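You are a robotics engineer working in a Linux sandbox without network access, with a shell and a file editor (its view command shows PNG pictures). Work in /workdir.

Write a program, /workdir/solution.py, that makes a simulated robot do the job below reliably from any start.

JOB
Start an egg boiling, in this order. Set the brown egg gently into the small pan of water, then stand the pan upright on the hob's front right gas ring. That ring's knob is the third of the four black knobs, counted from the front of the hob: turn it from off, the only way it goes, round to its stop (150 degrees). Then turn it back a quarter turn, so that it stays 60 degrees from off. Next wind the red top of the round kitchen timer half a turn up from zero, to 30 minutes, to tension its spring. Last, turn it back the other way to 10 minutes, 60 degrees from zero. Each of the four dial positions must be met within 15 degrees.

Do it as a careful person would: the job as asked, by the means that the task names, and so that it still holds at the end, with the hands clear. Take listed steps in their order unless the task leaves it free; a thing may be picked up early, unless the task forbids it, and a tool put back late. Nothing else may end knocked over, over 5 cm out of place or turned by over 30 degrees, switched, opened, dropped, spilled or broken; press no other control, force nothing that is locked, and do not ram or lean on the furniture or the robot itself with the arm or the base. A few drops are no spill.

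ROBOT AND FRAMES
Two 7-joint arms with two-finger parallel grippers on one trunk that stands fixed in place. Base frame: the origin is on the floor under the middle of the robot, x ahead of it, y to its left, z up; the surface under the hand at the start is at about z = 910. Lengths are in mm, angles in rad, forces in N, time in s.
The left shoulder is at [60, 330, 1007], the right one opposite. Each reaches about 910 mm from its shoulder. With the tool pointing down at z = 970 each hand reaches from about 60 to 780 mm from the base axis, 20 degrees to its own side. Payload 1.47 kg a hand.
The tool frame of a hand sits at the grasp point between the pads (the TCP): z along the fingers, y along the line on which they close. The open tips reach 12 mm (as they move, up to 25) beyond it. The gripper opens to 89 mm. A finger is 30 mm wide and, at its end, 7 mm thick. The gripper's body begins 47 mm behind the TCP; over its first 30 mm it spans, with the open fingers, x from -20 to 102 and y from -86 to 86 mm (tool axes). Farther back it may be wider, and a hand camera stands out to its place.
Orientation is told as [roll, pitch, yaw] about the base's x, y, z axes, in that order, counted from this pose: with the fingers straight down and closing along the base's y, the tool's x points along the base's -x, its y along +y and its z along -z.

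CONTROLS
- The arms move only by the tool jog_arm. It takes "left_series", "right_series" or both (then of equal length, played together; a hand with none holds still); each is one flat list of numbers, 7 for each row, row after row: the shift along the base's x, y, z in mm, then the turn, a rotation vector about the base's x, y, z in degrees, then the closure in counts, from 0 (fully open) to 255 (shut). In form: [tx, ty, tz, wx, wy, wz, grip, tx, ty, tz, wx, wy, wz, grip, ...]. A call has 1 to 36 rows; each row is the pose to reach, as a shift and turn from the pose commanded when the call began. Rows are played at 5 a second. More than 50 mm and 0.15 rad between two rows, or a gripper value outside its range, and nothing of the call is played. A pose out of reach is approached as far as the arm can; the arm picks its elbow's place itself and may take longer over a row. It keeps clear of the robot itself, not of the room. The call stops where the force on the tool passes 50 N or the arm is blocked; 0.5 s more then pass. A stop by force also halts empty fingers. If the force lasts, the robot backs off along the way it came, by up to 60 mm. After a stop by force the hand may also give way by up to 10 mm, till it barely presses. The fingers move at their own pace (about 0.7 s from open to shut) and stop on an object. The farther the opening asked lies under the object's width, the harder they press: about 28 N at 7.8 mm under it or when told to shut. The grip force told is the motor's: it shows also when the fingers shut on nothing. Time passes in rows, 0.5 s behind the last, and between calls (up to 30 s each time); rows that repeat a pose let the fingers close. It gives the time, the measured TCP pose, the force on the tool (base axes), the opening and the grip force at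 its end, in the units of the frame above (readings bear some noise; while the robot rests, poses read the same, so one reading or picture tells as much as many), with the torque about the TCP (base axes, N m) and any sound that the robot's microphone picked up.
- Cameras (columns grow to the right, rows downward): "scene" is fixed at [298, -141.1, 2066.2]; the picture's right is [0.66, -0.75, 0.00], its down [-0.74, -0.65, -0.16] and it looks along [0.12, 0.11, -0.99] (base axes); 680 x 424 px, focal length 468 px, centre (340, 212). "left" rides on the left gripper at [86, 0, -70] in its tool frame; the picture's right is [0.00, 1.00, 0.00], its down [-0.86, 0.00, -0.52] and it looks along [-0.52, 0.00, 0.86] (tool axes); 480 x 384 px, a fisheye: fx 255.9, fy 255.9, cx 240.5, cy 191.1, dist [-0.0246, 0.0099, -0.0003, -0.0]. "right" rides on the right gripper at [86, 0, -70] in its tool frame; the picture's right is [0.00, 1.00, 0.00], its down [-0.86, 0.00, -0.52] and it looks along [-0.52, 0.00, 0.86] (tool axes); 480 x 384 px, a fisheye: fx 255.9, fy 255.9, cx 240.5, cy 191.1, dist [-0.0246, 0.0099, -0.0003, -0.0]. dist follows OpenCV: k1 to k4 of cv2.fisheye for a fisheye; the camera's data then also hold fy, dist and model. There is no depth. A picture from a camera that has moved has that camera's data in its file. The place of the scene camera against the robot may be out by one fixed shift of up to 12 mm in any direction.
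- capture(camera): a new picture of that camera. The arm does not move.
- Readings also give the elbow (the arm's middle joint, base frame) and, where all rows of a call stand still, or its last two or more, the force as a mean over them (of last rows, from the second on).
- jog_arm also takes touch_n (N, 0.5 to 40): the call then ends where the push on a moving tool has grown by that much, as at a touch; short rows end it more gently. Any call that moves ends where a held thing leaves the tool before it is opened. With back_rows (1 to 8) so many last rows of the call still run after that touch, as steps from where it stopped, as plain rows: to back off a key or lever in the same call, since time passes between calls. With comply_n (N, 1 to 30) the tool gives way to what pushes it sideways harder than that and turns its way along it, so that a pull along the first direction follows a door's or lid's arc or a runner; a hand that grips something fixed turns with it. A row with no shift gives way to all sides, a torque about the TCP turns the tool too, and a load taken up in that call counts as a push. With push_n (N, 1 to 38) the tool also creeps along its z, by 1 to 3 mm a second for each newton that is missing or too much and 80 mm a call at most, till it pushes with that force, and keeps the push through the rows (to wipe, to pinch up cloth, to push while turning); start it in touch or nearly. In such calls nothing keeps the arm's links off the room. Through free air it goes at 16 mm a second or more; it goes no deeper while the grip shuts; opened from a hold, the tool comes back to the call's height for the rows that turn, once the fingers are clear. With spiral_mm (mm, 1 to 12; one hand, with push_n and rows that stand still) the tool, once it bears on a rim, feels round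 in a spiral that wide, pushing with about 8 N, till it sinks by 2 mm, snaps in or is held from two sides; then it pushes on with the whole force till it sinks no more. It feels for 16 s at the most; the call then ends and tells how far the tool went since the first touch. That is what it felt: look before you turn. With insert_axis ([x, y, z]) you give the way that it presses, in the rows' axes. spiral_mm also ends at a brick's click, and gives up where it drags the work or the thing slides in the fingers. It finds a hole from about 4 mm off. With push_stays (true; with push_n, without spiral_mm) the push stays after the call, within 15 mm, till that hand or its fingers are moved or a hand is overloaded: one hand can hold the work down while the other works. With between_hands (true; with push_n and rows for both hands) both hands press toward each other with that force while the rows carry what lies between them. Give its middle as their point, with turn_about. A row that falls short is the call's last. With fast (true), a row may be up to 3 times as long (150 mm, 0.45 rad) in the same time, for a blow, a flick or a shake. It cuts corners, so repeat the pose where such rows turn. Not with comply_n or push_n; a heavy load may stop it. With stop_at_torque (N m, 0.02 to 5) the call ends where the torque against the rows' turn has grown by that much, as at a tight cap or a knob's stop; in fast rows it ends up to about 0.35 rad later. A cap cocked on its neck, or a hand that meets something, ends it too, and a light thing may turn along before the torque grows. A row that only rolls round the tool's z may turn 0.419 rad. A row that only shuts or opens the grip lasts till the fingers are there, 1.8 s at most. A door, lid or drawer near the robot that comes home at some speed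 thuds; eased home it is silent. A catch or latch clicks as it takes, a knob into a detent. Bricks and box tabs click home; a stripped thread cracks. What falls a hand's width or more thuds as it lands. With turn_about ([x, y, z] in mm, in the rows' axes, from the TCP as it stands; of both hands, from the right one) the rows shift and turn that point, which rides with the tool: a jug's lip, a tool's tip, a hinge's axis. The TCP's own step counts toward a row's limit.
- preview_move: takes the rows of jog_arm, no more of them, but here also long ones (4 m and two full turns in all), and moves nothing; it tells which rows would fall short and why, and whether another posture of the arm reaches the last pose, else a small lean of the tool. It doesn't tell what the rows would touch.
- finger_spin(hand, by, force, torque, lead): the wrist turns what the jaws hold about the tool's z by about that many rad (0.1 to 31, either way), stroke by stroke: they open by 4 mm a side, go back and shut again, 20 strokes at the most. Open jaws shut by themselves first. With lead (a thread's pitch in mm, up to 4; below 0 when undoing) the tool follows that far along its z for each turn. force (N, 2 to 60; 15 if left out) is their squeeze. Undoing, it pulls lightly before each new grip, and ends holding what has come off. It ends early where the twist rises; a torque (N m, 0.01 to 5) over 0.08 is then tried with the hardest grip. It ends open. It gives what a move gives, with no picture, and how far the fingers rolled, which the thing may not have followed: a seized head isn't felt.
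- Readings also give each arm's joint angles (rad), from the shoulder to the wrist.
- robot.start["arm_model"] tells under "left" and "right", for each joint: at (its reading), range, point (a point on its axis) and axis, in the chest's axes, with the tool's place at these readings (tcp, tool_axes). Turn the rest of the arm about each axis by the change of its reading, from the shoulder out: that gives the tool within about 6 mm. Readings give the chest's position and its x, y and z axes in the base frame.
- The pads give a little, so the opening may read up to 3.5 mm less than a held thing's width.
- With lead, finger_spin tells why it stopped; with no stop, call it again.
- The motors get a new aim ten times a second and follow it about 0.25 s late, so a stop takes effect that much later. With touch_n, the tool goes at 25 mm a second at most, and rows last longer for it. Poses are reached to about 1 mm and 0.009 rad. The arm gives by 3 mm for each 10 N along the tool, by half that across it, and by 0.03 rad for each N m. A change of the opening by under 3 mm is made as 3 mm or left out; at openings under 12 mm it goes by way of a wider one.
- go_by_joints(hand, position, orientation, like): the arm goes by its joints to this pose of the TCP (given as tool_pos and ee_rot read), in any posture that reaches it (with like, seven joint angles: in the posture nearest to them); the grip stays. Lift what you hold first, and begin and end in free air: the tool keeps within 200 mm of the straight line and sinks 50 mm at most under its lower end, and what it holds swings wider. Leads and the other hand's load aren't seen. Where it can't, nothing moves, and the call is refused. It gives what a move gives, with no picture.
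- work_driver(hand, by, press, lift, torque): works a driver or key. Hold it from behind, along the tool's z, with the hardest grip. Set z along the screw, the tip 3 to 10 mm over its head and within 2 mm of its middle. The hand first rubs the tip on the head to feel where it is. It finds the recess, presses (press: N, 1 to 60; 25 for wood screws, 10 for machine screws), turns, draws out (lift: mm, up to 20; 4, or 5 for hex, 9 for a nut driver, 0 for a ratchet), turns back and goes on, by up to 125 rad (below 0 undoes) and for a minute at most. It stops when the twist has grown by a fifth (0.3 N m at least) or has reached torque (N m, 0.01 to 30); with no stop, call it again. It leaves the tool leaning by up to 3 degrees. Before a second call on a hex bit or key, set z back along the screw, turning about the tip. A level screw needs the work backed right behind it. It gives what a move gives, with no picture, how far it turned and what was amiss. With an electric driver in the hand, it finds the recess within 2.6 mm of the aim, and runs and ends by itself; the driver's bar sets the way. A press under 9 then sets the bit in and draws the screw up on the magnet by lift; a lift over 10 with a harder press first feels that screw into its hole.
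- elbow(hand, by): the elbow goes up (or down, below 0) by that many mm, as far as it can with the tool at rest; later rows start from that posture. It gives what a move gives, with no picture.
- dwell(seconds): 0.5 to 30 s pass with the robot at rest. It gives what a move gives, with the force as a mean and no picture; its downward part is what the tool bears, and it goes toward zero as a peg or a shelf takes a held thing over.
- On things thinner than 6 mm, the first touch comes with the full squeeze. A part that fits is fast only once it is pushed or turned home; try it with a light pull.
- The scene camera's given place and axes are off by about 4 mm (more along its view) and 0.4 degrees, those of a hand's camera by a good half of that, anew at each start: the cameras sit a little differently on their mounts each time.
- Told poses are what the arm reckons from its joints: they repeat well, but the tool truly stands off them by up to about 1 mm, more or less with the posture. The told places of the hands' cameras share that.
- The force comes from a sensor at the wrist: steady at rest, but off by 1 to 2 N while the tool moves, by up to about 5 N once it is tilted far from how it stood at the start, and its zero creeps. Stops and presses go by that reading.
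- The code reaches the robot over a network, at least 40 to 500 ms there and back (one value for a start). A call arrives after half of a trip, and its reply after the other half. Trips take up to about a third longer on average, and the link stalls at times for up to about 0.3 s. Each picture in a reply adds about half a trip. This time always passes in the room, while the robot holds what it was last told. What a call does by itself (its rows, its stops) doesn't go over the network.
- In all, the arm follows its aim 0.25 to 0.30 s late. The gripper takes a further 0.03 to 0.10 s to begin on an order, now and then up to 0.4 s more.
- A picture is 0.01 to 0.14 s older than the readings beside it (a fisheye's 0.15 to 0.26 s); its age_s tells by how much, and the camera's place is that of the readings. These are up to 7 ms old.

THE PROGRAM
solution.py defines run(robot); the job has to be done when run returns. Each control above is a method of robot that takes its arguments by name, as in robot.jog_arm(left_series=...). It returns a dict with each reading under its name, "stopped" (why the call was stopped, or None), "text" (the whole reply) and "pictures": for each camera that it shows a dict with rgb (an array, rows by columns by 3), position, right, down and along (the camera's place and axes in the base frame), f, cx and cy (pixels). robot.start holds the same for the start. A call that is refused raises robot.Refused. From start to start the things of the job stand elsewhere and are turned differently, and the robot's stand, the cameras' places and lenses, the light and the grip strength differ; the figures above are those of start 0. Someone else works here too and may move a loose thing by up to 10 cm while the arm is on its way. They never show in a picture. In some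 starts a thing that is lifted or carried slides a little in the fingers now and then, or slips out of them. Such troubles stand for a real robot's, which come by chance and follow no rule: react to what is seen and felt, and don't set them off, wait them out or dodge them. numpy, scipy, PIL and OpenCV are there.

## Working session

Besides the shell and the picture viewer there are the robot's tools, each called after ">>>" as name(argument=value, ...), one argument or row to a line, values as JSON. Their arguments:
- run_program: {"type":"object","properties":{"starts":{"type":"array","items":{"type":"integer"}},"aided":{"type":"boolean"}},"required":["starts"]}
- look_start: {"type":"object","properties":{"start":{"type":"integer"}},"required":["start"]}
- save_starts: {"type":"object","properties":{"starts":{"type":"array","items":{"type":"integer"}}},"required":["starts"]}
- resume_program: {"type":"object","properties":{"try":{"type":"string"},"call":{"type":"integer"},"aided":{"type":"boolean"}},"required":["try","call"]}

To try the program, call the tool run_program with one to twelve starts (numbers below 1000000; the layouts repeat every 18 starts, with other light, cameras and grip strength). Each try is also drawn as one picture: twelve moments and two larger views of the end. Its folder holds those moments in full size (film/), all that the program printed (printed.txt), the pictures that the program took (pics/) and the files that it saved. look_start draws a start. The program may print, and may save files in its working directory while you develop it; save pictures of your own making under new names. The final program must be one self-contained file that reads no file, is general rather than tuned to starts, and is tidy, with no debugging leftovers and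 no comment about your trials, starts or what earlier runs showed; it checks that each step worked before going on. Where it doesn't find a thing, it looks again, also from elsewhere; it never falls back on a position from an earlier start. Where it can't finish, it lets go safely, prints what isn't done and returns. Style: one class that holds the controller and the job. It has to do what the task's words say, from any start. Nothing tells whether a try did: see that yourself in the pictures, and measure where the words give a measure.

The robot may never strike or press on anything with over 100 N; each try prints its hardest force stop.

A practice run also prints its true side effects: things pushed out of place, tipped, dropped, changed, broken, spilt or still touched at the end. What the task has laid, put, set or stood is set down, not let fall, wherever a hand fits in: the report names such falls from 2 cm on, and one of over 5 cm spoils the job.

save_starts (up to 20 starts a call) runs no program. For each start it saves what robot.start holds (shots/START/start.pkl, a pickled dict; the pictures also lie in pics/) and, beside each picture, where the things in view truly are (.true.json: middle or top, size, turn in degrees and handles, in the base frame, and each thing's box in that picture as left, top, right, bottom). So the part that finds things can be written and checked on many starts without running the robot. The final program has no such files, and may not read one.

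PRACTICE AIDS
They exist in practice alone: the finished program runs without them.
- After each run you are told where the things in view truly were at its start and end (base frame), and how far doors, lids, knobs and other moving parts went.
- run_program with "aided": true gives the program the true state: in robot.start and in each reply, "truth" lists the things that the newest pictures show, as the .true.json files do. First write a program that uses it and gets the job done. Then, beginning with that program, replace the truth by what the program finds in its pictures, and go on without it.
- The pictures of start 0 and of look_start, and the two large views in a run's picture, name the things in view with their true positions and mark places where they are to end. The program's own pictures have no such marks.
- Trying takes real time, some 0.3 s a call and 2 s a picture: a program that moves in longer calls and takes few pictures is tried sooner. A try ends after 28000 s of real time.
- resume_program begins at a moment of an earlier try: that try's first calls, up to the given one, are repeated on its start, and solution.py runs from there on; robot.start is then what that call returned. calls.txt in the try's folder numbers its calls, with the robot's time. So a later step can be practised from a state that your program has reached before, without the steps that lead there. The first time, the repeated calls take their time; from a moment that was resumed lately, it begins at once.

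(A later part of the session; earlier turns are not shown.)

View /workdir/runs/021_start29/film.png

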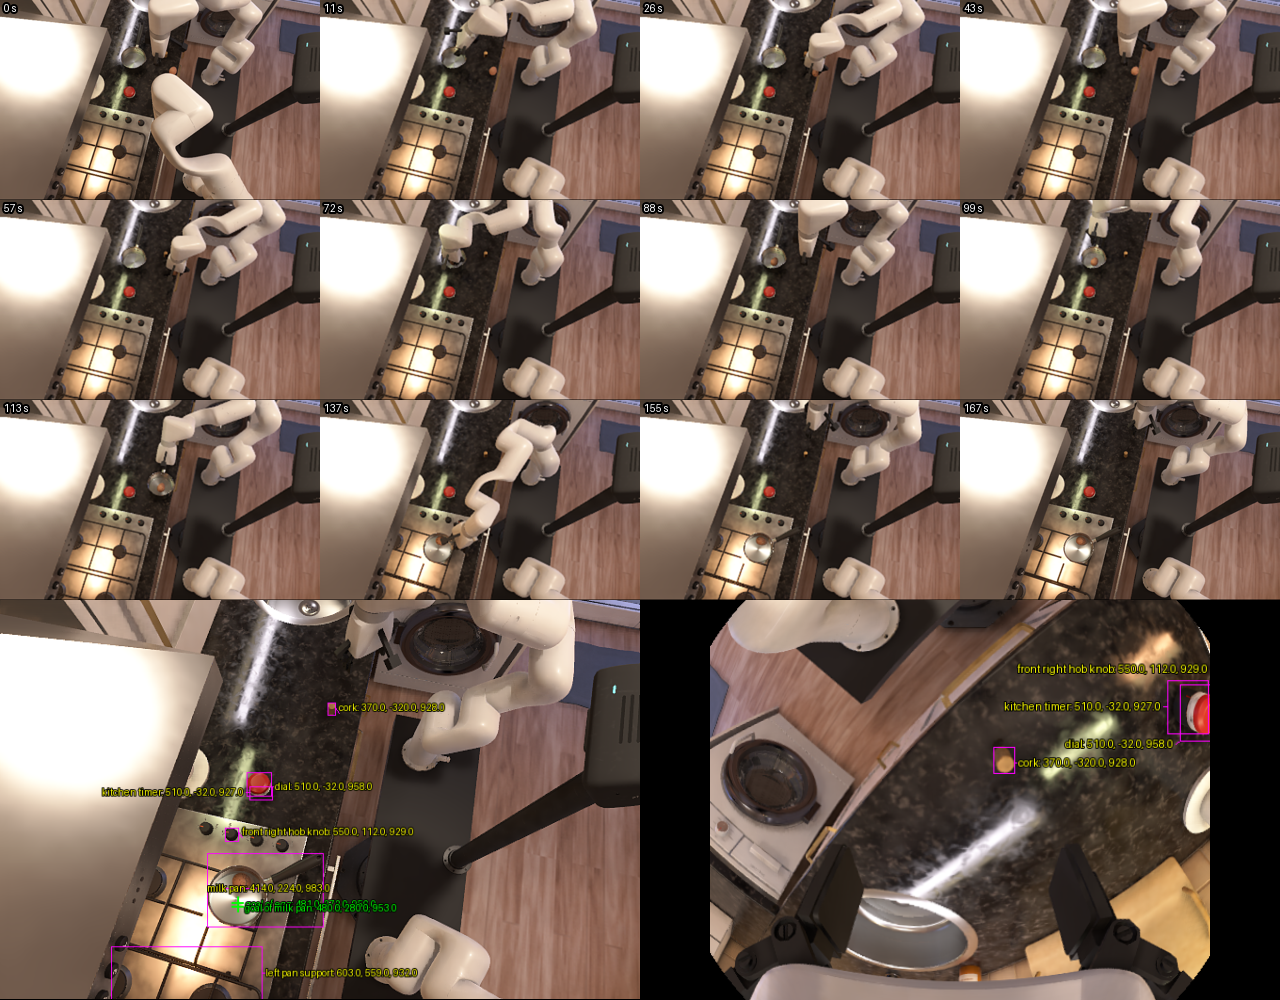

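```bash
cd /workdir && ls && ls dev dev/src && wc -l dev/src/*.py && cat dev/src/a_head.py
```

```text
dev
pics
runs
shots
solution.py
start0
dev:
aided.py
base.py
build.sh
clean.sh
data.py
e1.py
e10.py
e11.py
e12.py
e13.py
e14.py
e15.py
e16.py
e17.py
e18.py
e2.py
e3.py
e4.py
e5.py
e6.py
e7.py
e8.py
e9.py
ed.py
ev.py
ev1.py
geo.py
last.sh
lg.sh
log.py
m.png
mont.py
r0.png
r1.png
sc0.png
sc1.png
sc2.png
scan.py
shadow.py
src
src_v1
summ.py
x1.py
x2.py
x3.py

dev/src:
a_head.py
b_motion.py
c_sense.py
d_job.py
z_tail.py
   83 dev/src/a_head.py
  179 dev/src/b_motion.py
  339 dev/src/c_sense.py
  590 dev/src/d_job.py
    3 dev/src/z_tail.py
 1194 total
"""Start an egg boiling: egg into the pan, pan onto the gas ring, gas knob, kitchen timer.

Lengths are in mm in the base frame and angles in degrees. Things are found in the hands'
pictures, looked at again just before they are touched, and every step is checked afterwards.
"""
from itertools import product

import cv2
import numpy as np
from scipy import ndimage
from scipy.spatial.transform import Rotation

COUNTER = 910.0
EGG_Z, EGG_LONG, EGG_SHORT = COUNTER + 20.5, 28.5, 21.5     # middle and half axes
EGG_GRIP_Z = COUNTER + 31                                   # keeps the finger tips off the counter
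RIM_Z, RIM_R, PAN_HEIGHT = COUNTER + 71, 67.5, 71.0
HANDLE_GRIP_R, HANDLE_LEAN = 104.0, 30.0
SUPPORT_Z = COUNTER + 43                                    # top of the hob's pan supports
KNOB_Z, KNOB_R, KNOB_PITCH = COUNTER + 31, 16.0, 70.0
KNOB_SHAPE = ((14, COUNTER + 30), (16.5, COUNTER + 8))      # radius and height of top and foot
BURNER_SHAPE = ((24, COUNTER + 30), (34.5, COUNTER + 8))
HOB_EDGE, COUNTER_EDGE = 190.0, 200.0                       # from the ring: to its right, to its front
RING_FROM_KNOBS = np.array([-35.0, 168.0])                  # from the middle of the row of knobs
KNOB_STOP, KNOB_SET = 150.0, 60.0
TIMER_TOP, TIMER_R, TIMER_GRIP_Z = COUNTER + 62, 31.0, COUNTER + 67
TIMER_WOUND, TIMER_SET, TIMER_RUN_DOWN = 180.0, 60.0, 0.1   # the last in degrees a second
ROLL_FOOT_R = 85.0
CUPBOARD_Z, CUPBOARD_FROM_RING = COUNTER + 438, 95.0        # the lower front edge of its pelmet
TRAVEL_Z = COUNTER + 138                                    # over all small things, under the cupboard
CARRY_GAP, CARRY_BERTH = 14.0, 18.0                         # under and beside what is carried
OPEN = 88.9
CAMERA_FROM_TOOL = (-86, 0, 70)                             # with the fingers down, at yaw 0

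SHOULDER = {"left": np.array([60.0, 330.0]), "right": np.array([60.0, -330.0])}
YAWS = {"left": range(25, 281, 5), "right": range(-280, -24, 5)}   # what the wrists manage everywhere
PARKED = {"left": ((300, 520, 1170), 60), "right": ((300, -330, 1170), -45)}
COUNTER_VIEWS = [((340, -150, 1220), 0, 0), ((440, -240, 1150), -165, 30), ((330, -300, 1200), -25, 0),
                 ((440, -60, 1150), -145, 30), ((290, -30, 1230), -5, 0)]
HOB_VIEWS = [((340, 190, 1200), 0), ((330, 290, 1200), 10), ((390, 110, 1150), 0)]


def heading(angle):
    return np.array([np.cos(np.radians(angle)), np.sin(np.radians(angle))])


def bearing(vector):
    return float(np.degrees(np.arctan2(vector[1], vector[0])))


def wrap(angle, period=360.0):
    return (angle + period / 2) % period - period / 2


def apart(a, b):
    return float(np.linalg.norm(np.subtract(a[:2], b[:2])))


def eased(count):
    """Shares of a way, in a row more than count, that start and end softly."""
    t = np.linspace(0, 1, min(int(np.ceil(count)), 35) + 2)[1:]
    return t * t * (3 - 2 * t)


def attitude(yaw, pitch=0.0, roll=0.0):
    return Rotation.from_euler("xyz", [roll, pitch, yaw], degrees=True)


class EggBoiler:
    """The controller and the job."""

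    def __init__(self, robot):
        self.robot = robot
        self.state = robot.start
        self.opening = {"left": OPEN, "right": OPEN}
        self.egg = self.egg_axis = None
        self.pan = self.handle = None
        self.pan_base = COUNTER
        self.timer = self.knob = self.ring = None
        self.bystanders = []
        self.held = None
        self.egg_cracked = False
        self.sight_error = None
```

```bash
cd /workdir && cat dev/src/b_motion.py
```

```text
    # ------------------------------------------------------------------ moving

    def pose(self, hand):
        """Position, yaw and pitch of a tool; the yaw counts on through the wrist's range."""
        _, pitch, yaw = np.degrees(self.state[hand + "_ee_rot"])
        lowest = -340 if hand == "right" else -20
        return np.array(self.state[hand + "_tool_pos"], float), (yaw - lowest) % 360 + lowest, pitch

    def width(self, hand):
        return self.state[hand + "_gripper_width"]

    def load(self, hand):
        """The downward force that the tool bears."""
        return -self.state[hand + "_wrist_force"][2]

    def series(self, hand, rows):
        closure = float(np.clip(255 * (1 - self.opening[hand] / OPEN), 0, 255))
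        return {hand + "_series": [float(v) for row in rows for v in (*row, closure)]}

    def play(self, hand, rows, **options):
        """Plays rows of shift and turn; tells whether they ran to their end."""
        self.state = self.robot.jog_arm(**self.series(hand, rows), **options)
        return not self.state["stopped"]

    def rows_through(self, hand, poses):
        """The rows that lead through these poses of x, y, z, yaw and pitch."""
        start, yaw, pitch = self.pose(hand)
        back = attitude(yaw, pitch, np.degrees(self.state[hand + "_ee_rot"][0])).inv()
        return [[*(pose[:3] - start), *(attitude(*pose[3:]) * back).as_rotvec(degrees=True)] for pose in poses]

    def rows_to(self, hand, place, yaw, pitch, shares):
        start = np.hstack(self.pose(hand))
        return self.rows_through(hand, start + np.outer(shares, (*place, yaw, pitch) - start))

    def reaches(self, hand, place, yaw, pitch=0.0):
        rows = self.rows_to(hand, place, yaw, pitch, np.linspace(0, 1, 5)[1:])
        return "fall short" not in self.robot.preview_move(**self.series(hand, rows))["text"]

    def go(self, hand, place, yaw=None, pitch=None, pace=1.0):
        """Moves through free air with a soft start and end; tells whether the tool arrived."""
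        _, yaw0, pitch0 = self.pose(hand)
        yaw, pitch = yaw0 if yaw is None else yaw, pitch0 if pitch is None else pitch
        while True:
            start, yaw0, pitch0 = self.pose(hand)
            turn = np.hypot(yaw - yaw0, pitch - pitch0)
            count = max(np.linalg.norm(place - start) / 30, turn / (5.2 if self.held else 10)) / pace
            share = 1 / np.ceil(max(count / 34, turn / 175, 1))
            rows = self.rows_to(hand, place, yaw, pitch, share * eased(count * share))
            if not self.play(hand, rows, fast=bool(1.5 * turn * share / len(rows) > 8.2)):
                return False
            if np.linalg.norm(self.pose(hand)[0] - (start + share * (place - start))) > 8:
                return False
            if share == 1:
                return abs(self.pose(hand)[1] - yaw) < 4

    def must_go(self, hand, place, yaw=None, pitch=None, pace=1.0):
        if not self.go(hand, place, yaw, pitch, pace):
            raise RuntimeError(f"the {hand} hand can't get to {np.round(place)}")

    def rise(self, hand, z, pace=1.0):
        """Lifts the tool straight up to z, or as far as the wall cupboard allows."""
        place, yaw, pitch = self.pose(hand)
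        while z > TRAVEL_Z and self.room((*place[:2], z), yaw, OPEN, [], pitch) < 15:
            z = max(z - 5, TRAVEL_Z)
        return place[2] > z - 3 or self.go(hand, (*place[:2], z), pace=pace)

    def travel(self, hand, place, yaw, pitch=0.0):
        """Takes an empty hand to a pose: straight, over the top of things, or round by the front."""
        def room_at(pose):
            return self.room(pose[:3], pose[3], max(self.opening[hand], self.width(hand)), posts, pose[4])

        def room_along(route):
            return min(room_at(pose) for a, b in zip(route, route[1:]) for pose in np.linspace(a, b, 14))

        posts = self.posts()
        ends = np.array([np.hstack(self.pose(hand)), [*place, yaw, pitch]])
        over = ends.copy()
        over[:, 2] = np.maximum(over[:, 2], TRAVEL_Z)
        front = over.copy()
        front[:, 0] = np.clip(front[:, 0] - 130, 330, 480)
        front[:, 2] = np.maximum(front[:, 2], TRAVEL_Z + 10)
        routes = [ends, [ends[0], *over, ends[1]], [ends[0], over[0], *front, over[1], ends[1]]]
        enough = min(22, room_at(ends[0]) - 2, room_at(ends[1]) - 2)
        for route in sorted(routes, key=lambda r: -min(room_along(r), enough))[:2]:
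            if all(np.abs(pose - last).max() < 1.5 or self.go(hand, pose[:3], *pose[3:])
                   for last, pose in zip(route, route[1:])):
                return
            self.go(hand, over[0, :3], *over[0, 3:], pace=0.6)
        raise RuntimeError(f"the {hand} hand can't get to {np.round(place)}")

    def feel_down(self, hand, z, touch=3.0, step=4.0):
        """Lowers the tool to z or to a touch; tells whether it touched."""
        while True:
            drop = self.pose(hand)[0][2] - z
            part = min(drop, 36 * step)
            count = max(1, int(np.ceil(part / step)))
            if not self.play(hand, [[0, 0, -part * k / count, 0, 0, 0] for k in range(1, count + 1)],
                             touch_n=touch):
                return True
            if part == drop:
                return False

    def set_down(self, hand, z, touch):
        """Lowers what the hand holds, to z at most, till two touches in a row tell that it rests."""
        for _ in range(8):
            before = self.pose(hand)[0][2]
            if not self.feel_down(hand, z, touch, step=2.5) or before - self.pose(hand)[0][2] < 2.5:
                break

    def fingers(self, hand, opening):
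        self.opening[hand] = float(np.clip(opening, 0, OPEN))
        self.hold(hand, 3)

    def hold(self, hand, count, **options):
        return self.play(hand, [[0] * 6] * count, **options)

    def twist(self, hand, angle, step, **options):
        """Turns the tool about the upright, clockwise from above for a positive angle."""
        count = int(np.clip(np.ceil(abs(angle) / step), 1, 36))
        return self.play(hand, [[0, 0, 0, 0, 0, -angle * k / count] for k in range(1, count + 1)], **options)

    def park(self, hand):
        self.travel(hand, *PARKED[hand])

    # ------------------------------------------------------------------ room for the hand

    def handle_posts(self, handle=None):
        """The pan's handle as a row of posts: x, y, radius and top."""
        way = heading(self.handle if handle is None else handle)
        return [(*(self.pan + r * way), 13, self.pan_base + 83 + (r - 160) / 4) for r in range(88, 210, 15)]

    def posts(self, *left_out):
        """What stands about, as upright posts, but for the things named."""
        things = {"egg": self.egg is not None and [(*self.egg, EGG_LONG, EGG_Z + EGG_SHORT)],
                  "timer": self.timer is not None and [(*self.timer, TIMER_R, TIMER_TOP)],
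                  "pan": self.pan is not None and [(*self.pan, RIM_R + 4, self.pan_base + PAN_HEIGHT)],
                  "handle": self.pan is not None and self.handle_posts()}
        return [p for name, found in things.items() if found and name not in left_out for p in found] \
            + self.bystanders

    @staticmethod
    def hand_outline(opening):
        """Points on the outside of the fingers, the palm and the camera, in the tool's frame."""
        half = opening / 2
        tip = np.sqrt(55 ** 2 - (half - 9) ** 2) - 30
        side = [(half, tip), (half + 8, tip), (half + 13, tip - 35), (half + 27, tip - 46), (half + 42, tip - 58)]
        points = [(x, s * y, z) for y, z in side for x in (-15, 0, 15) for s in (-1, 1)]
        points += [(x, y, -47) for x in (-20, 20) for y in np.linspace(-half - 42, half + 42, 9)]
        points += [(x, y, -47) for x in (45, 65, 85, 105) for y in (-30, 0, 30)]
        points += [(*(r * heading(a)), z) for a in range(0, 360, 30) for r, z in ((45, -77), (50, -180), (60, -285))]
        return np.array(points)

    def room(self, place, yaw, opening, posts, pitch=0.0):
        """The least gap between the hand at this pose and the posts or the wall cupboard."""
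        points = place + attitude(yaw, pitch).apply(self.hand_outline(opening) * [-1, 1, -1])
        posts = np.reshape(posts, (-1, 4))
        beside = np.linalg.norm(points[:, None, :2] - posts[:, :2], axis=2) - posts[:, 2]
        cupboard = np.inf if self.ring is None else self.ring[0] + CUPBOARD_FROM_RING
        return float(min(np.maximum(beside, points[:, None, 2] - posts[:, 3]).min(initial=np.inf),
                         np.maximum(cupboard - points[:, 0], CUPBOARD_Z - points[:, 2]).min()))

    def low_way(self, start, end, load):
        """Poses on a straight way of x, y and yaw, each as low as the right hand and its load can go.

        The load is a disc: its distance ahead of the tool, its radius and its depth under the tool.
        """
        ahead, radius, depth = load
        pitch, way = self.pose("right")[2], np.linspace(start, end, 41)
        hob = (self.ring[0], self.ring[1] - HOB_EDGE + 1e4, 1e4, SUPPORT_Z + 3)
        posts = np.array([hob, *self.posts(*(("pan", "handle") if self.held == "pan" else ("egg",)))])
        hand = attitude(0, pitch).apply(self.hand_outline(self.width("right")) * [-1, 1, -1])
        discs = np.vstack([np.column_stack([hand, np.zeros(len(hand))]), (-ahead, 0, -depth, radius)])
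        spots = (way[:, :2] @ (1, 1j))[:, None] + np.outer(np.exp(1j * np.radians(way[:, 2])), discs[:, :2] @ (1, 1j))
        over = abs(spots[..., None] - posts[:, :2] @ (1, 1j)) < discs[:, 3:] + posts[:, 2] + CARRY_BERTH
        needed = np.where(over, posts[:, 3] - discs[:, 2:3], COUNTER + depth).max(axis=(1, 2)) + CARRY_GAP
        along = np.linspace(0, apart(start, end) + abs(end[2] - start[2]), len(way))
        z = (needed - 0.8 * abs(along[:, None] - along)).max(axis=1)
        return np.column_stack([way[:, :2], z, way[:, 2], np.full(len(way), pitch)])
```

```bash
cd /workdir && cat dev/src/d_job.py
```

```text
    # ------------------------------------------------------------------ looking about

    def look(self, hand):
        return self.robot.capture(camera=hand)["pictures"][hand]

    def survey_hob(self):
        for place, yaw in HOB_VIEWS:
            self.travel("left", place, yaw)
            picture = self.look("left")
            knobs = self.find_knobs(picture)
            ring = None if knobs is None else self.find_burner(picture, knobs.mean(axis=0) + RING_FROM_KNOBS)
            if ring is not None:
                self.knob, self.ring = knobs[2], ring
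                self.park("left")
                return
        raise RuntimeError("the hob's knobs and ring are not to be seen")

    def survey_counter(self, *needed, first=0):
        """Looks over the counter from one place after another; gives the needed things it didn't see."""
        self.opening["right"] = OPEN
        missing = set(needed)
        for view in COUNTER_VIEWS[first:] + COUNTER_VIEWS[:first]:
            self.travel("right", *view)
            picture = self.look("right")
            self.bystanders += [post for post in self.find_bystanders(picture)
                                if all(apart(post, known) > 30 for known in self.bystanders)]
            if (timer := self.find_timer(picture)) is not None:
                self.timer = timer
                missing.discard("timer")
            if "pan" in missing and (pan := self.find_pan(picture, RIM_Z)):
                (self.pan, self.handle), self.pan_base = pan, COUNTER
                missing.discard("pan")
            if "egg" in missing and (egg := self.find_egg(picture)):
                self.egg, self.egg_axis = egg
                missing.discard("egg")
            if not missing:
                break
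        return missing

    def look_into_pan(self):
        """Brings the pan's place up to date from straight above; tells whether the egg lies in it."""
        self.opening["right"] = OPEN
        for attempt in range(5):
            expected, back = self.pan, SHOULDER["right"] - self.pan
            yaw = bearing(back) % 360 - 360
            spot = expected + max(40, np.linalg.norm(back) - 600) * heading(yaw)
            self.travel("right", (*spot, TRAVEL_Z + 42), yaw, HANDLE_LEAN)
            picture = self.look("right")
            if pan := self.find_pan(picture, self.pan_base + PAN_HEIGHT, expected):
                self.pan, self.handle = pan
                if apart(self.pan, expected) < 35:
                    return self.egg_is_in_pan(picture)
            elif self.survey_counter("pan", first=attempt):
                break
        raise RuntimeError("the pan is not to be seen")

    # ------------------------------------------------------------------ the egg

    def egg_span(self, yaw):
        """The egg's width between fingers that close at this yaw."""
        return 2 * np.hypot(*(heading(yaw - self.egg_axis) * (EGG_SHORT, EGG_LONG)))

    def egg_grasp(self):
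        """Yaw, opening and room of the best grasp: across the egg, as far as its neighbours allow."""
        posts, now = self.posts("egg"), self.pose("right")[1]
        options = []
        for yaw in YAWS["right"]:
            for spare in (20, 13):
                opening = self.egg_span(yaw) + spare
                room = self.room((*self.egg, EGG_GRIP_Z), yaw, opening, posts)
                merit = min(room, 14) - abs(wrap(yaw - self.egg_axis, 180)) / 8 + spare / 4 - abs(yaw - now) / 100
                options.append((merit, yaw, opening, room))
        return max(options)[1:]

    def pick_egg(self):
        """Takes the egg; tells whether the fingers hold it."""
        for _ in range(6):
            yaw, opening, _ = self.egg_grasp()
            if self.room((*self.egg, EGG_GRIP_Z), yaw, opening, self.handle_posts()) < 4:
                self.swing_pan()
                continue
            self.opening["right"] = opening
            self.travel("right", (*self.egg, TRAVEL_Z), yaw)
            expected, picture = self.egg, self.look("right")
            if not (egg := self.find_egg(picture, expected)):
                return False
            self.egg, self.egg_axis = egg
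            if (timer := self.find_timer(picture, self.timer)) is not None:
                self.timer = timer
            if apart(self.egg, expected) < 12 and abs(self.egg_grasp()[0] - yaw) <= 15:
                break
        else:
            return False
        yaw, opening, _ = self.egg_grasp()
        self.opening["right"] = opening
        self.must_go("right", (*self.egg, TRAVEL_Z - 12), yaw)
        self.feel_down("right", EGG_GRIP_Z, touch=4, step=5)
        egg = self.find_egg(self.look("right"), self.egg)
        if self.pose("right")[0][2] < EGG_GRIP_Z + 5 and (not egg or apart(egg[0], self.egg) < 14):
            self.fingers("right", self.egg_span(yaw) - 6)
            if self.state["right_gripper_force"] < 12:
                self.fingers("right", self.width("right") - 5)
            self.held = "egg"
            if self.still_held():
                return True
        self.fingers("right", opening)
        self.rise("right", TRAVEL_Z, pace=0.5)
        return False

    def still_held(self):
        """Whether the right hand's fingers still press on the egg or on the pan's handle."""
        narrowest = 2 * EGG_SHORT - 9 if self.held == "egg" else 14
        if not self.width("right") > max(narrowest, self.opening["right"] + 1.2):
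            self.held = None
        return self.held is not None

    def carry(self, place, yaw=None, pace=0.6):
        """Moves what the right hand holds; tells whether it is still there."""
        arrived = self.go("right", place, yaw, pace=pace)
        if self.still_held() and not arrived:
            arrived = self.go("right", place, yaw, pace=pace / 2)
        if self.still_held() and not arrived:
            raise RuntimeError(f"the {self.held} can't be carried to {np.round(place)}")
        return self.held is not None

    def carry_low(self, spot, yaw, load):
        """Carries a load close over the counter, where a slip does least harm; tells whether it is still there."""
        start, yaw0, _ = self.pose("right")
        way = self.low_way((*start[:2], yaw0), (*spot, yaw), load)
        if abs(way[0, 2] - start[2]) > 5 and not self.carry(way[0, :3], pace=0.4):
            return False
        length = np.linalg.norm(np.diff(way[:, :3], axis=0), axis=1).sum()
        shares = eased(max(length / 18, abs(yaw - yaw0) / 3.2, np.ptp(way[:, 2]) / 14))
        poses = np.column_stack([np.interp(shares, np.linspace(0, 1, len(way)), column) for column in way.T])
        arrived = self.play("right", self.rows_through("right", poses)) and apart(self.pose("right")[0], spot) < 8
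        if arrived or not self.still_held():
            return self.still_held()
        return self.carry((*self.pose("right")[0][:2], TRAVEL_Z), pace=0.4) and self.carry((*spot, TRAVEL_Z), yaw)

    def find_pan_past_egg(self):
        """Looks for the pan under the held egg, and failing that from before and behind; gives its place."""
        place, yaw, _ = self.pose("right")
        for aside in (0, 100, -90):
            if aside and not self.carry((*(place[:2] + aside * heading(yaw)), TRAVEL_Z)):
                break
            if pan := self.find_pan(self.look("right"), RIM_Z, self.pan):
                return pan[0]
        return None

    def carry_egg(self):
        """Takes the held egg over the rim and down into the pan; failing that, back to where it lay."""
        start, yaw0, _ = self.pose("right")
        load = (0, EGG_LONG, start[2] - COUNTER + 4)
        self.egg = None
        if not self.carry(start + (0, 0, CARRY_GAP + 4), pace=0.25):
            return
        for _ in range(6):
            posts, now = self.posts("pan"), self.pose("right")[1]
            yaw = max((y for y in YAWS["right"] if abs(y - now) < 110),
                      key=lambda y: min(self.room((*self.pan, EGG_GRIP_Z), y, 55, posts), 20) - abs(y - now) / 25)
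            if not self.carry_low(self.pan, yaw, load) or (seen := self.find_pan_past_egg()) is None:
                break
            self.pan, place = seen, self.pose("right")[0]
            if apart(seen, place) > 12:
                continue
            if apart(seen, place) > 4 and not self.carry((*seen, place[2])):
                return
            self.feel_down("right", EGG_GRIP_Z + 24, touch=4, step=5)
            if not self.still_held() or self.pose("right")[0][2] < EGG_GRIP_Z + 32 or not self.carry(place):
                return
        if self.held:
            self.carry_low(start[:2], np.clip(yaw0, yaw - 110, yaw + 110), load)

    def egg_into_pan(self):
        for attempt in range(7):
            missing = self.survey_counter("egg", "pan", "timer", first=attempt // 2)
            if "pan" in missing:
                raise RuntimeError("the pan is not to be seen")
            if self.look_into_pan():
                break
            if "egg" in missing:
                raise RuntimeError("the egg is not to be seen")
            if self.pick_egg():
                self.carry_egg()
                self.let_go("right")
                if self.look_into_pan():
                    break
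        else:
            raise RuntimeError("the egg can't be set into the pan")
        self.egg = None

    # ------------------------------------------------------------------ the pan

    def handle_yaw(self, handle):
        return (handle + 300) % 360 - 300

    def over_handle(self, radius, flip, pitch):
        """Hovers over the handle where a fresh picture shows it; tells whether the pan stood still."""
        spot = self.pan + radius * heading(self.handle)
        yaw = self.handle_yaw(self.handle + flip)
        self.opening["right"] = OPEN if flip else 52
        self.travel("right", (*(spot - 70 * bool(flip) * heading(self.handle)), self.pan_base + 140), yaw, pitch)
        if not (pan := self.find_pan(self.look("right"), self.pan_base + PAN_HEIGHT, self.pan)):
            return False
        self.pan, self.handle = pan
        seen = self.pan + radius * heading(self.handle)
        if apart(seen, spot) > 15:
            return False
        self.opening["right"] = 52
        self.must_go("right", (*seen, self.pan_base + 130), yaw + wrap(self.handle + flip - yaw), pitch)
        return True

    def handle_is_handy(self, handle):
        """Whether the leaning grasp that carries the pan fits with the handle pointing this way."""
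        yaw = self.handle_yaw(handle)
        spot = self.pan + HANDLE_GRIP_R * heading(handle)
        wrist = spot + 125 * heading(handle)
        return -215 < yaw < -55 and apart(wrist, SHOULDER["right"]) < 640 and \
            self.room((*spot, self.pan_base + 52), yaw, 52, self.posts("pan", "handle"), HANDLE_LEAN) > 8

    def swing_pan(self):
        """Turns the pan where it stands so that its handle is easy to take and out of the egg's way."""
        def merit(goal):
            room = min(self.room((*(self.pan + 115 * heading(a)), COUNTER + 66), a + flip, 30, posts)
                       for a in np.linspace(self.handle, self.handle + wrap(goal - self.handle), 12))
            egg_gap = 150 if self.egg is None else min(apart(p, self.egg) for p in self.handle_posts(goal))
            return min(room, 12) + 20 * self.handle_is_handy(goal) + min(egg_gap, 120) / 10 - abs(goal + 90) / 30

        posts = self.posts("pan", "handle")
        flip = 180 if -30 < self.handle < 85 else 0
        goal = max(range(-200, -59, 10), key=merit)
        if self.over_handle(115, flip, 0.0):
            self.feel_down("right", COUNTER + 66, touch=4, step=5)
            place, yaw, _ = self.pose("right")
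            if place[2] < COUNTER + 72:
                self.fingers("right", 0)
                if self.width("right") > 15:
                    turn = wrap(goal - self.handle)
                    self.twist("right", -turn, 3.5, turn_about=[*map(float, self.pan - place[:2]), 0.0])
                    self.handle = wrap(self.handle + self.pose("right")[1] - yaw)
                self.fingers("right", 52)
            self.rise("right", TRAVEL_Z)
        self.look_into_pan()

    def pick_pan(self):
        """Takes the handle with the hand leaning back, so that the handle's end bears against the palm."""
        if not self.over_handle(HANDLE_GRIP_R, 0, HANDLE_LEAN):
            return False
        self.feel_down("right", self.pan_base + 70, touch=4, step=5)
        pan = self.find_pan(self.look("right"), self.pan_base + PAN_HEIGHT, self.pan)
        if pan and apart(pan[0], self.pan) < 12:
            self.set_down("right", self.pan_base + 48, touch=2.5)
            if self.pose("right")[0][2] < self.pan_base + 61:
                self.fingers("right", 0)
                self.held = "pan"
                if self.still_held():
                    return True
        self.fingers("right", 52)
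        self.rise("right", self.pan_base + 140, pace=0.5)
        return False

    def pan_in_hand(self, above_base):
        """Where the held pan's middle is, and by how much it has sagged since it was taken."""
        place, yaw, _ = self.pose("right")
        expected = [*(place[:2] - HANDLE_GRIP_R * heading(yaw)), place[2] - above_base + PAN_HEIGHT, yaw]
        pose = self.find_held_pan(self.look("right"), expected)
        return (np.array(expected[:2]), np.inf) if pose is None else (pose[:2], expected[2] - pose[2])

    def pan_route(self, load):
        """The stops (x, y, yaw) of the tool on the way to the ring: round what stands about, if it can."""
        def stop(middle, angle):
            return np.array([*(middle + HANDLE_GRIP_R * heading(angle)), angle])

        def cost(via):
            legs = [(start, via), (via, goal)]
            return abs(via[2] - goal[2]) / 10 + sum(
                (apart(a, b) + abs(a[2] - b[2])) * (self.low_way(a, b, load)[:, 2].mean() - place[2] + 5) / 20
                for a, b in legs)

        place, yaw, pitch = self.pose("right")
        start = np.array([*place[:2], yaw])
        for angle in (-145, -135, -125, -115):
            goal = stop(self.ring, angle)
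            if self.reaches("right", (*goal[:2], SUPPORT_Z + load[2] + CARRY_GAP), angle, pitch):
                break
        last_y = self.ring[1] - HOB_EDGE - 140
        if self.pan[1] > last_y - 20:
            return [goal]
        vias = [stop(np.array(middle), angle) for angle in (yaw, (yaw + goal[2]) / 2, goal[2])
                for middle in product(self.ring[0] + np.arange(75 - COUNTER_EDGE, 180, 20),
                                      np.linspace(self.pan[1], last_y, 5)[1:])]
        return [min(vias, key=cost), goal]

    def carry_pan(self, patient):
        """Lifts the held pan and takes it over the ring; if patient, only while it sits well in the hand."""
        start = self.pose("right")[0]
        above_base, unloaded = start[2] - self.pan_base, self.load("right")
        route = self.pan_route((HANDLE_GRIP_R, RIM_R + 6, above_base))
        if not self.carry(start + (0, 0, CARRY_GAP), pace=0.15):
            return
        for stop in route:
            sag = self.pan_in_hand(above_base)[1]
            if patient and (self.load("right") - unloaded < 4 or sag > 12):
                return
            if not self.carry_low(stop[:2], stop[2], (HANDLE_GRIP_R, RIM_R + 6, above_base + 1.6 * np.clip(sag, 0, 15))):
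                return
        middle = self.pan_in_hand(above_base)[0]
        self.carry(self.pose("right")[0] + (*(self.ring - middle), 0), pace=0.3)

    def pan_onto_ring(self):
        for attempt in range(8):
            if self.pan_base == COUNTER:
                if not self.handle_is_handy(self.handle):
                    self.swing_pan()
                    continue
                self.survey_counter("timer")
            if self.pick_pan():
                self.carry_pan(patient=attempt < 4)
                place, self.handle, _ = self.pose("right")
                self.pan = place[:2] - HANDLE_GRIP_R * heading(self.handle)
                self.pan_base = self.surface_under(self.pan)
                self.let_go("right")
                if self.pan_base == SUPPORT_Z:
                    picture = self.look("right")
                    if pan := self.find_pan(picture, SUPPORT_Z + PAN_HEIGHT, self.pan):
                        self.pan, self.handle = pan
                        if apart(self.pan, self.ring) < 15 and self.egg_is_in_pan(picture):
                            break
            if not self.look_into_pan():
                self.egg_into_pan()
            elif self.pan_base == SUPPORT_Z and apart(self.pan, self.ring) < 15:
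                break
        else:
            raise RuntimeError("the pan can't be stood on the ring")
        self.travel("right", (380, self.ring[1] - 400, TRAVEL_Z + 52), *self.pose("right")[1:])

    def surface_under(self, place):
        return SUPPORT_Z if place[1] > self.ring[1] - 115 else COUNTER

    def let_go(self, hand):
        """Sets down what the hand holds where it is, opens the fingers and lifts them clear."""
        place, yaw, _ = self.pose(hand)
        if hand == "right" and self.held == "egg":
            self.set_down(hand, EGG_GRIP_Z - 2, touch=2)
            self.fingers(hand, self.width(hand) + 12)
        else:
            if hand == "right" and self.held == "pan":
                self.set_down(hand, self.surface_under(place[:2] - HANDLE_GRIP_R * heading(yaw)) + 46, touch=4)
            if self.opening[hand] < 50:
                self.fingers(hand, max(52, self.width(hand) + 18))
        if hand == "right":
            self.held = None
        self.rise(hand, max(TRAVEL_Z, min(self.pose(hand)[0][2] + 85, TRAVEL_Z + 47)), pace=0.5)

    # ------------------------------------------------------------------ the gas knob

    def grip_knob(self):
        """Centres the left hand over the knob, by two opposite looks, and takes hold of it."""
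        self.opening["left"] = 52
        for attempt in range(3):
            seen = []
            for yaw in (25, 205):
                self.travel("left", (*self.knob, KNOB_Z + 90 + 8 * attempt), yaw)
                seen.append(self.find_knob(self.look("left"), self.knob))
            if any(place is None for place in seen) or apart(*seen) > 14:
                continue
            self.knob = np.mean(seen, axis=0)
            self.must_go("left", (*self.knob, KNOB_Z + 40))
            self.feel_down("left", KNOB_Z + 4, touch=4, step=5)
            if self.pose("left")[0][2] < KNOB_Z + 9:
                self.fingers("left", 2 * KNOB_R - 7)
                if abs(self.width("left") - 2 * KNOB_R) < 5:
                    return
            self.let_go("left")
        raise RuntimeError("the gas knob can't be gripped")

    def read_knob(self):
        """The knob's angle from off: between the fingers, or failing that from above."""
        angle = self.knob_angle(self.look("left"), self.knob)
        if angle is None:
            self.let_go("left")
            angle = self.knob_angle(self.look("left"), self.knob)
            self.grip_knob()
        if angle is None:
            raise RuntimeError("the gas knob's line is not to be seen")
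        return angle

    def turn_knob(self, angle, step, torque):
        """Turns the gripped knob, with a new grip first if the wrist would run out of travel."""
        yaw = self.pose("left")[1] - angle
        if not 10 < yaw < 280:
            opening = self.opening["left"]
            self.fingers("left", 52)
            self.twist("left", yaw - np.clip(yaw, 60, 230), 12)
            self.fingers("left", opening)
        self.twist("left", angle, step, stop_at_torque=torque)

    def set_gas(self):
        self.grip_knob()
        angle = self.read_knob()
        for attempt in range(4):
            if angle < KNOB_STOP - 20:
                self.turn_knob(KNOB_STOP - 14 - angle, 7, 0.6)
            self.turn_knob(26, 1.5, 0.15 + 0.1 * attempt)
            if (angle := self.read_knob()) > KNOB_STOP - 7:
                break
            self.fingers("left", 0)
        else:
            raise RuntimeError("the gas knob doesn't go round to its stop")
        for _ in range(5):
            self.turn_knob(KNOB_SET - angle, 6, 0.6)
            if abs((angle := self.read_knob()) - KNOB_SET) < 4:
                break
        self.let_go("left")
        last = self.knob_angle(self.look("left"), self.knob)
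        self.park("left")
        if abs((angle if last is None else last) - KNOB_SET) > 12:
            raise RuntimeError("the gas knob doesn't stay at its setting")

    # ------------------------------------------------------------------ the timer

    def free_yaws(self, hand):
        """The widest range of yaws through which the hand can turn while it grips the timer."""
        posts, yaws = self.posts("timer"), np.array(YAWS[hand])
        rooms = np.array([self.room((*self.timer, TIMER_GRIP_Z - 5), yaw, 80, posts) for yaw in yaws])
        labels, _ = ndimage.label(rooms >= min(15, np.percentile(rooms, 75)))
        return yaws[labels == np.argmax(np.bincount(labels)[1:]) + 1][[0, -1]]

    def sight_timer(self, hand, yaw):
        """Hovers over the timer, following it if it has been moved, and gives where it is seen."""
        for attempt in range(5):
            self.opening[hand] = 80
            self.travel(hand, (*self.timer, TIMER_TOP + 42), yaw)
            seen = self.find_timer(self.look(hand), self.timer)
            if seen is not None and apart(seen, self.timer) < 10:
                return seen
            if seen is not None:
                self.timer = seen
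            else:
                self.search_timer(hand, attempt)
            yaw = np.clip(yaw, *self.free_yaws(hand))
        raise RuntimeError("the timer is not to be seen")

    def search_timer(self, hand, attempt):
        if hand == "left":
            self.park("left")
        if self.survey_counter("timer", first=attempt % len(COUNTER_VIEWS)):
            raise RuntimeError("the timer is not to be seen")
        if hand == "left":
            self.park("right")

    def centre_over_timer(self, hand, yaw):
        """Puts the tool on the timer's axis; the camera's own error is learnt from looks at two yaws."""
        def turned(angle):
            return attitude(angle).as_matrix()[:2, :2]

        for _ in range(3):
            if self.sight_error is not None:
                self.timer = self.sight_timer(hand, yaw) - turned(self.pose(hand)[1]) @ self.sight_error
                return
            other = max(np.clip((yaw - 170, yaw + 170), *self.free_yaws(hand)), key=lambda y: abs(y - yaw))
            (first, yaw1), (self.timer, yaw2) = ((self.sight_timer(hand, y), self.pose(hand)[1]) for y in (other, yaw))
            error = np.linalg.lstsq(turned(yaw1) - turned(yaw2), first - self.timer, rcond=None)[0]
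            if abs(yaw1 - yaw2) > 45 and np.linalg.norm(error) < 7:
                self.sight_error = error
                self.timer = self.timer - turned(yaw2) @ error
                return

    def turn_timer(self, hand, angle):
        """One stroke on the timer's top, pressed down so that its foot stays; gives the angle turned."""
        low, high = self.free_yaws(hand)
        angle = np.clip(angle, low - high, high - low)
        yaw = np.clip(self.pose(hand)[1], low + max(angle, 0), high + min(angle, 0))
        self.centre_over_timer(hand, yaw)
        low, high = self.free_yaws(hand)
        yaw = self.pose(hand)[1]
        angle = np.clip(angle, min(yaw - high, 0), max(yaw - low, 0))
        self.must_go(hand, (*self.timer, TIMER_TOP + 32))
        self.feel_down(hand, TIMER_GRIP_Z, touch=4, step=5)
        if self.pose(hand)[0][2] < TIMER_GRIP_Z + 3:
            self.fingers(hand, 0)
            if abs(self.width(hand) - 2 * TIMER_R) < 4:
                push = float(np.clip(0.85 * self.state[hand + "_gripper_force"], 12, 26))
                self.hold(hand, 4, push_n=push)
                for _ in range(2):
                    sideways = np.array(self.state[hand + "_wrist_force"][:2])
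                    if np.linalg.norm(sideways) > 2:
                        self.play(hand, [[*(0.3 * sideways), 0, 0, 0, 0]] * 2, push_n=push)
                self.twist(hand, angle, 12, push_n=push)
                self.hold(hand, 3, push_n=2)
            self.fingers(hand, 80)
        turned = yaw - self.pose(hand)[1]
        self.rise(hand, TIMER_TOP + 42)
        return turned

    def view_scale(self, hand, direction):
        """A picture from low beside the timer, from as near to this direction as there is room for."""
        posts, now, options = self.posts("timer"), self.pose(hand)[1], []
        for aside, skew, pitch in product((0, -15, 15, -30, 30, -42, 42), (0, -15, 15, -32, 32), (-15, 0)):
            yaw = (direction + aside + skew + 180 - YAWS[hand][0]) % 360 + YAWS[hand][0]
            camera = attitude(yaw, pitch).apply(CAMERA_FROM_TOOL)
            place = np.array([*(self.timer + 105 * heading(direction + aside) - camera[:2]), TIMER_TOP + 32])
            wrist = place + attitude(yaw, pitch).apply((0, 0, 247))
            if yaw <= YAWS[hand][-1] and 200 < apart(wrist, SHOULDER[hand]) < 655:
                merit = 4 * min(self.room(place, yaw, OPEN, posts, pitch), 18) - abs(aside) - abs(skew) / 3 - pitch / 2
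                options.append((merit - abs(yaw - now) / 50, tuple(place), yaw, pitch))
        if not options or self.room(*max(options)[1:3], OPEN, posts, max(options)[3]) < 8:
            return None
        self.opening[hand] = OPEN
        self.travel(hand, *max(options)[1:])
        return self.look(hand)

    def find_marks(self, hand, direction):
        """The directions of the red mark and of a numeral, as seen from that side; None for either unseen."""
        for _ in range(3):
            if (picture := self.view_scale(hand, direction)) is None:
                break
            timer = self.find_timer(picture, self.timer)
            if timer is not None and apart(timer, self.timer) < 12:
                return self.find_index(picture, timer), self.find_numerals(picture, timer)
            self.timer = self.sight_timer(hand, np.clip(self.pose(hand)[1], *self.free_yaws(hand)))
        return None, None

    def read_scale(self, hand, direction):
        """The direction of the red mark on the timer's foot, and the scale's angle there modulo 60 degrees.

        It is viewed from beside the mark, since the scale has no numeral at 30 minutes.
        """
        for offset in (28, -52, 108, -132, 188, -12, 68, -92, 148):
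            mark, numeral = self.find_marks(hand, direction + offset)
            if mark is None:
                continue
            for aside in (-28, 28):
                if numeral is None:
                    again, numeral = self.find_marks(hand, mark + aside)
                    mark = mark if again is None else again
            return mark, None if numeral is None else wrap(mark - numeral, 60)
        return None, None

    def set_timer(self):
        self.search_timer("right", 0)
        hand = min(SHOULDER, key=lambda h: max(apart(self.timer, SHOULDER[h]) - 660, h == "left"))
        if hand == "left":
            self.park("right")
        index, _ = self.read_scale(hand, 135 if hand == "right" else 185)
        angle, since = 0.0, self.state["clock"]
        for goal in (TIMER_WOUND, TIMER_SET + 2):
            for _ in range(8):
                was = self.timer
                turned = self.turn_timer(hand, goal - angle)
                angle = max(angle - TIMER_RUN_DOWN * (self.state["clock"] - since), 0) + turned
                since = self.state["clock"]
                mark, fraction = (None, None) if index is None else self.read_scale(hand, index)
                if mark is not None:
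                    angle += wrap(mark - index) * (apart(was, self.timer) < 20)
                    index = mark
                if fraction is not None:
                    angle += wrap(fraction - angle, 60)
                if abs(goal - angle) < 7:
                    break
            else:
                raise RuntimeError(f"the timer stays at {angle / 6:.0f} minutes")
        self.park(hand)

    # ------------------------------------------------------------------ the job

    def give_up(self):
        for hand in ("right", "left"):
            try:
                self.let_go(hand)
                self.park(hand)
            except (RuntimeError, self.robot.Refused) as trouble:
                print(f"The {hand} hand stays where it is: {trouble}.")

    def run(self):
        steps = [("find the hob", self.survey_hob), ("egg into the pan", self.egg_into_pan),
                 ("pan onto the ring", self.pan_onto_ring), ("gas knob", self.set_gas),
                 ("timer", self.set_timer)]
        for number, (_, step) in enumerate(steps):
            try:
                step()
            except (RuntimeError, self.robot.Refused) as trouble:
                print(f"Stopped: {trouble}. Not done:", ", ".join(name for name, _ in steps[number:]))
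                self.give_up()
                return
        if self.egg_cracked:
            print("Not done as asked: the pan is on the ring and both dials are set, but the egg is cracked.")
        else:
            print("Done: the egg is in the pan on the ring, the gas is on and the timer runs.")
```

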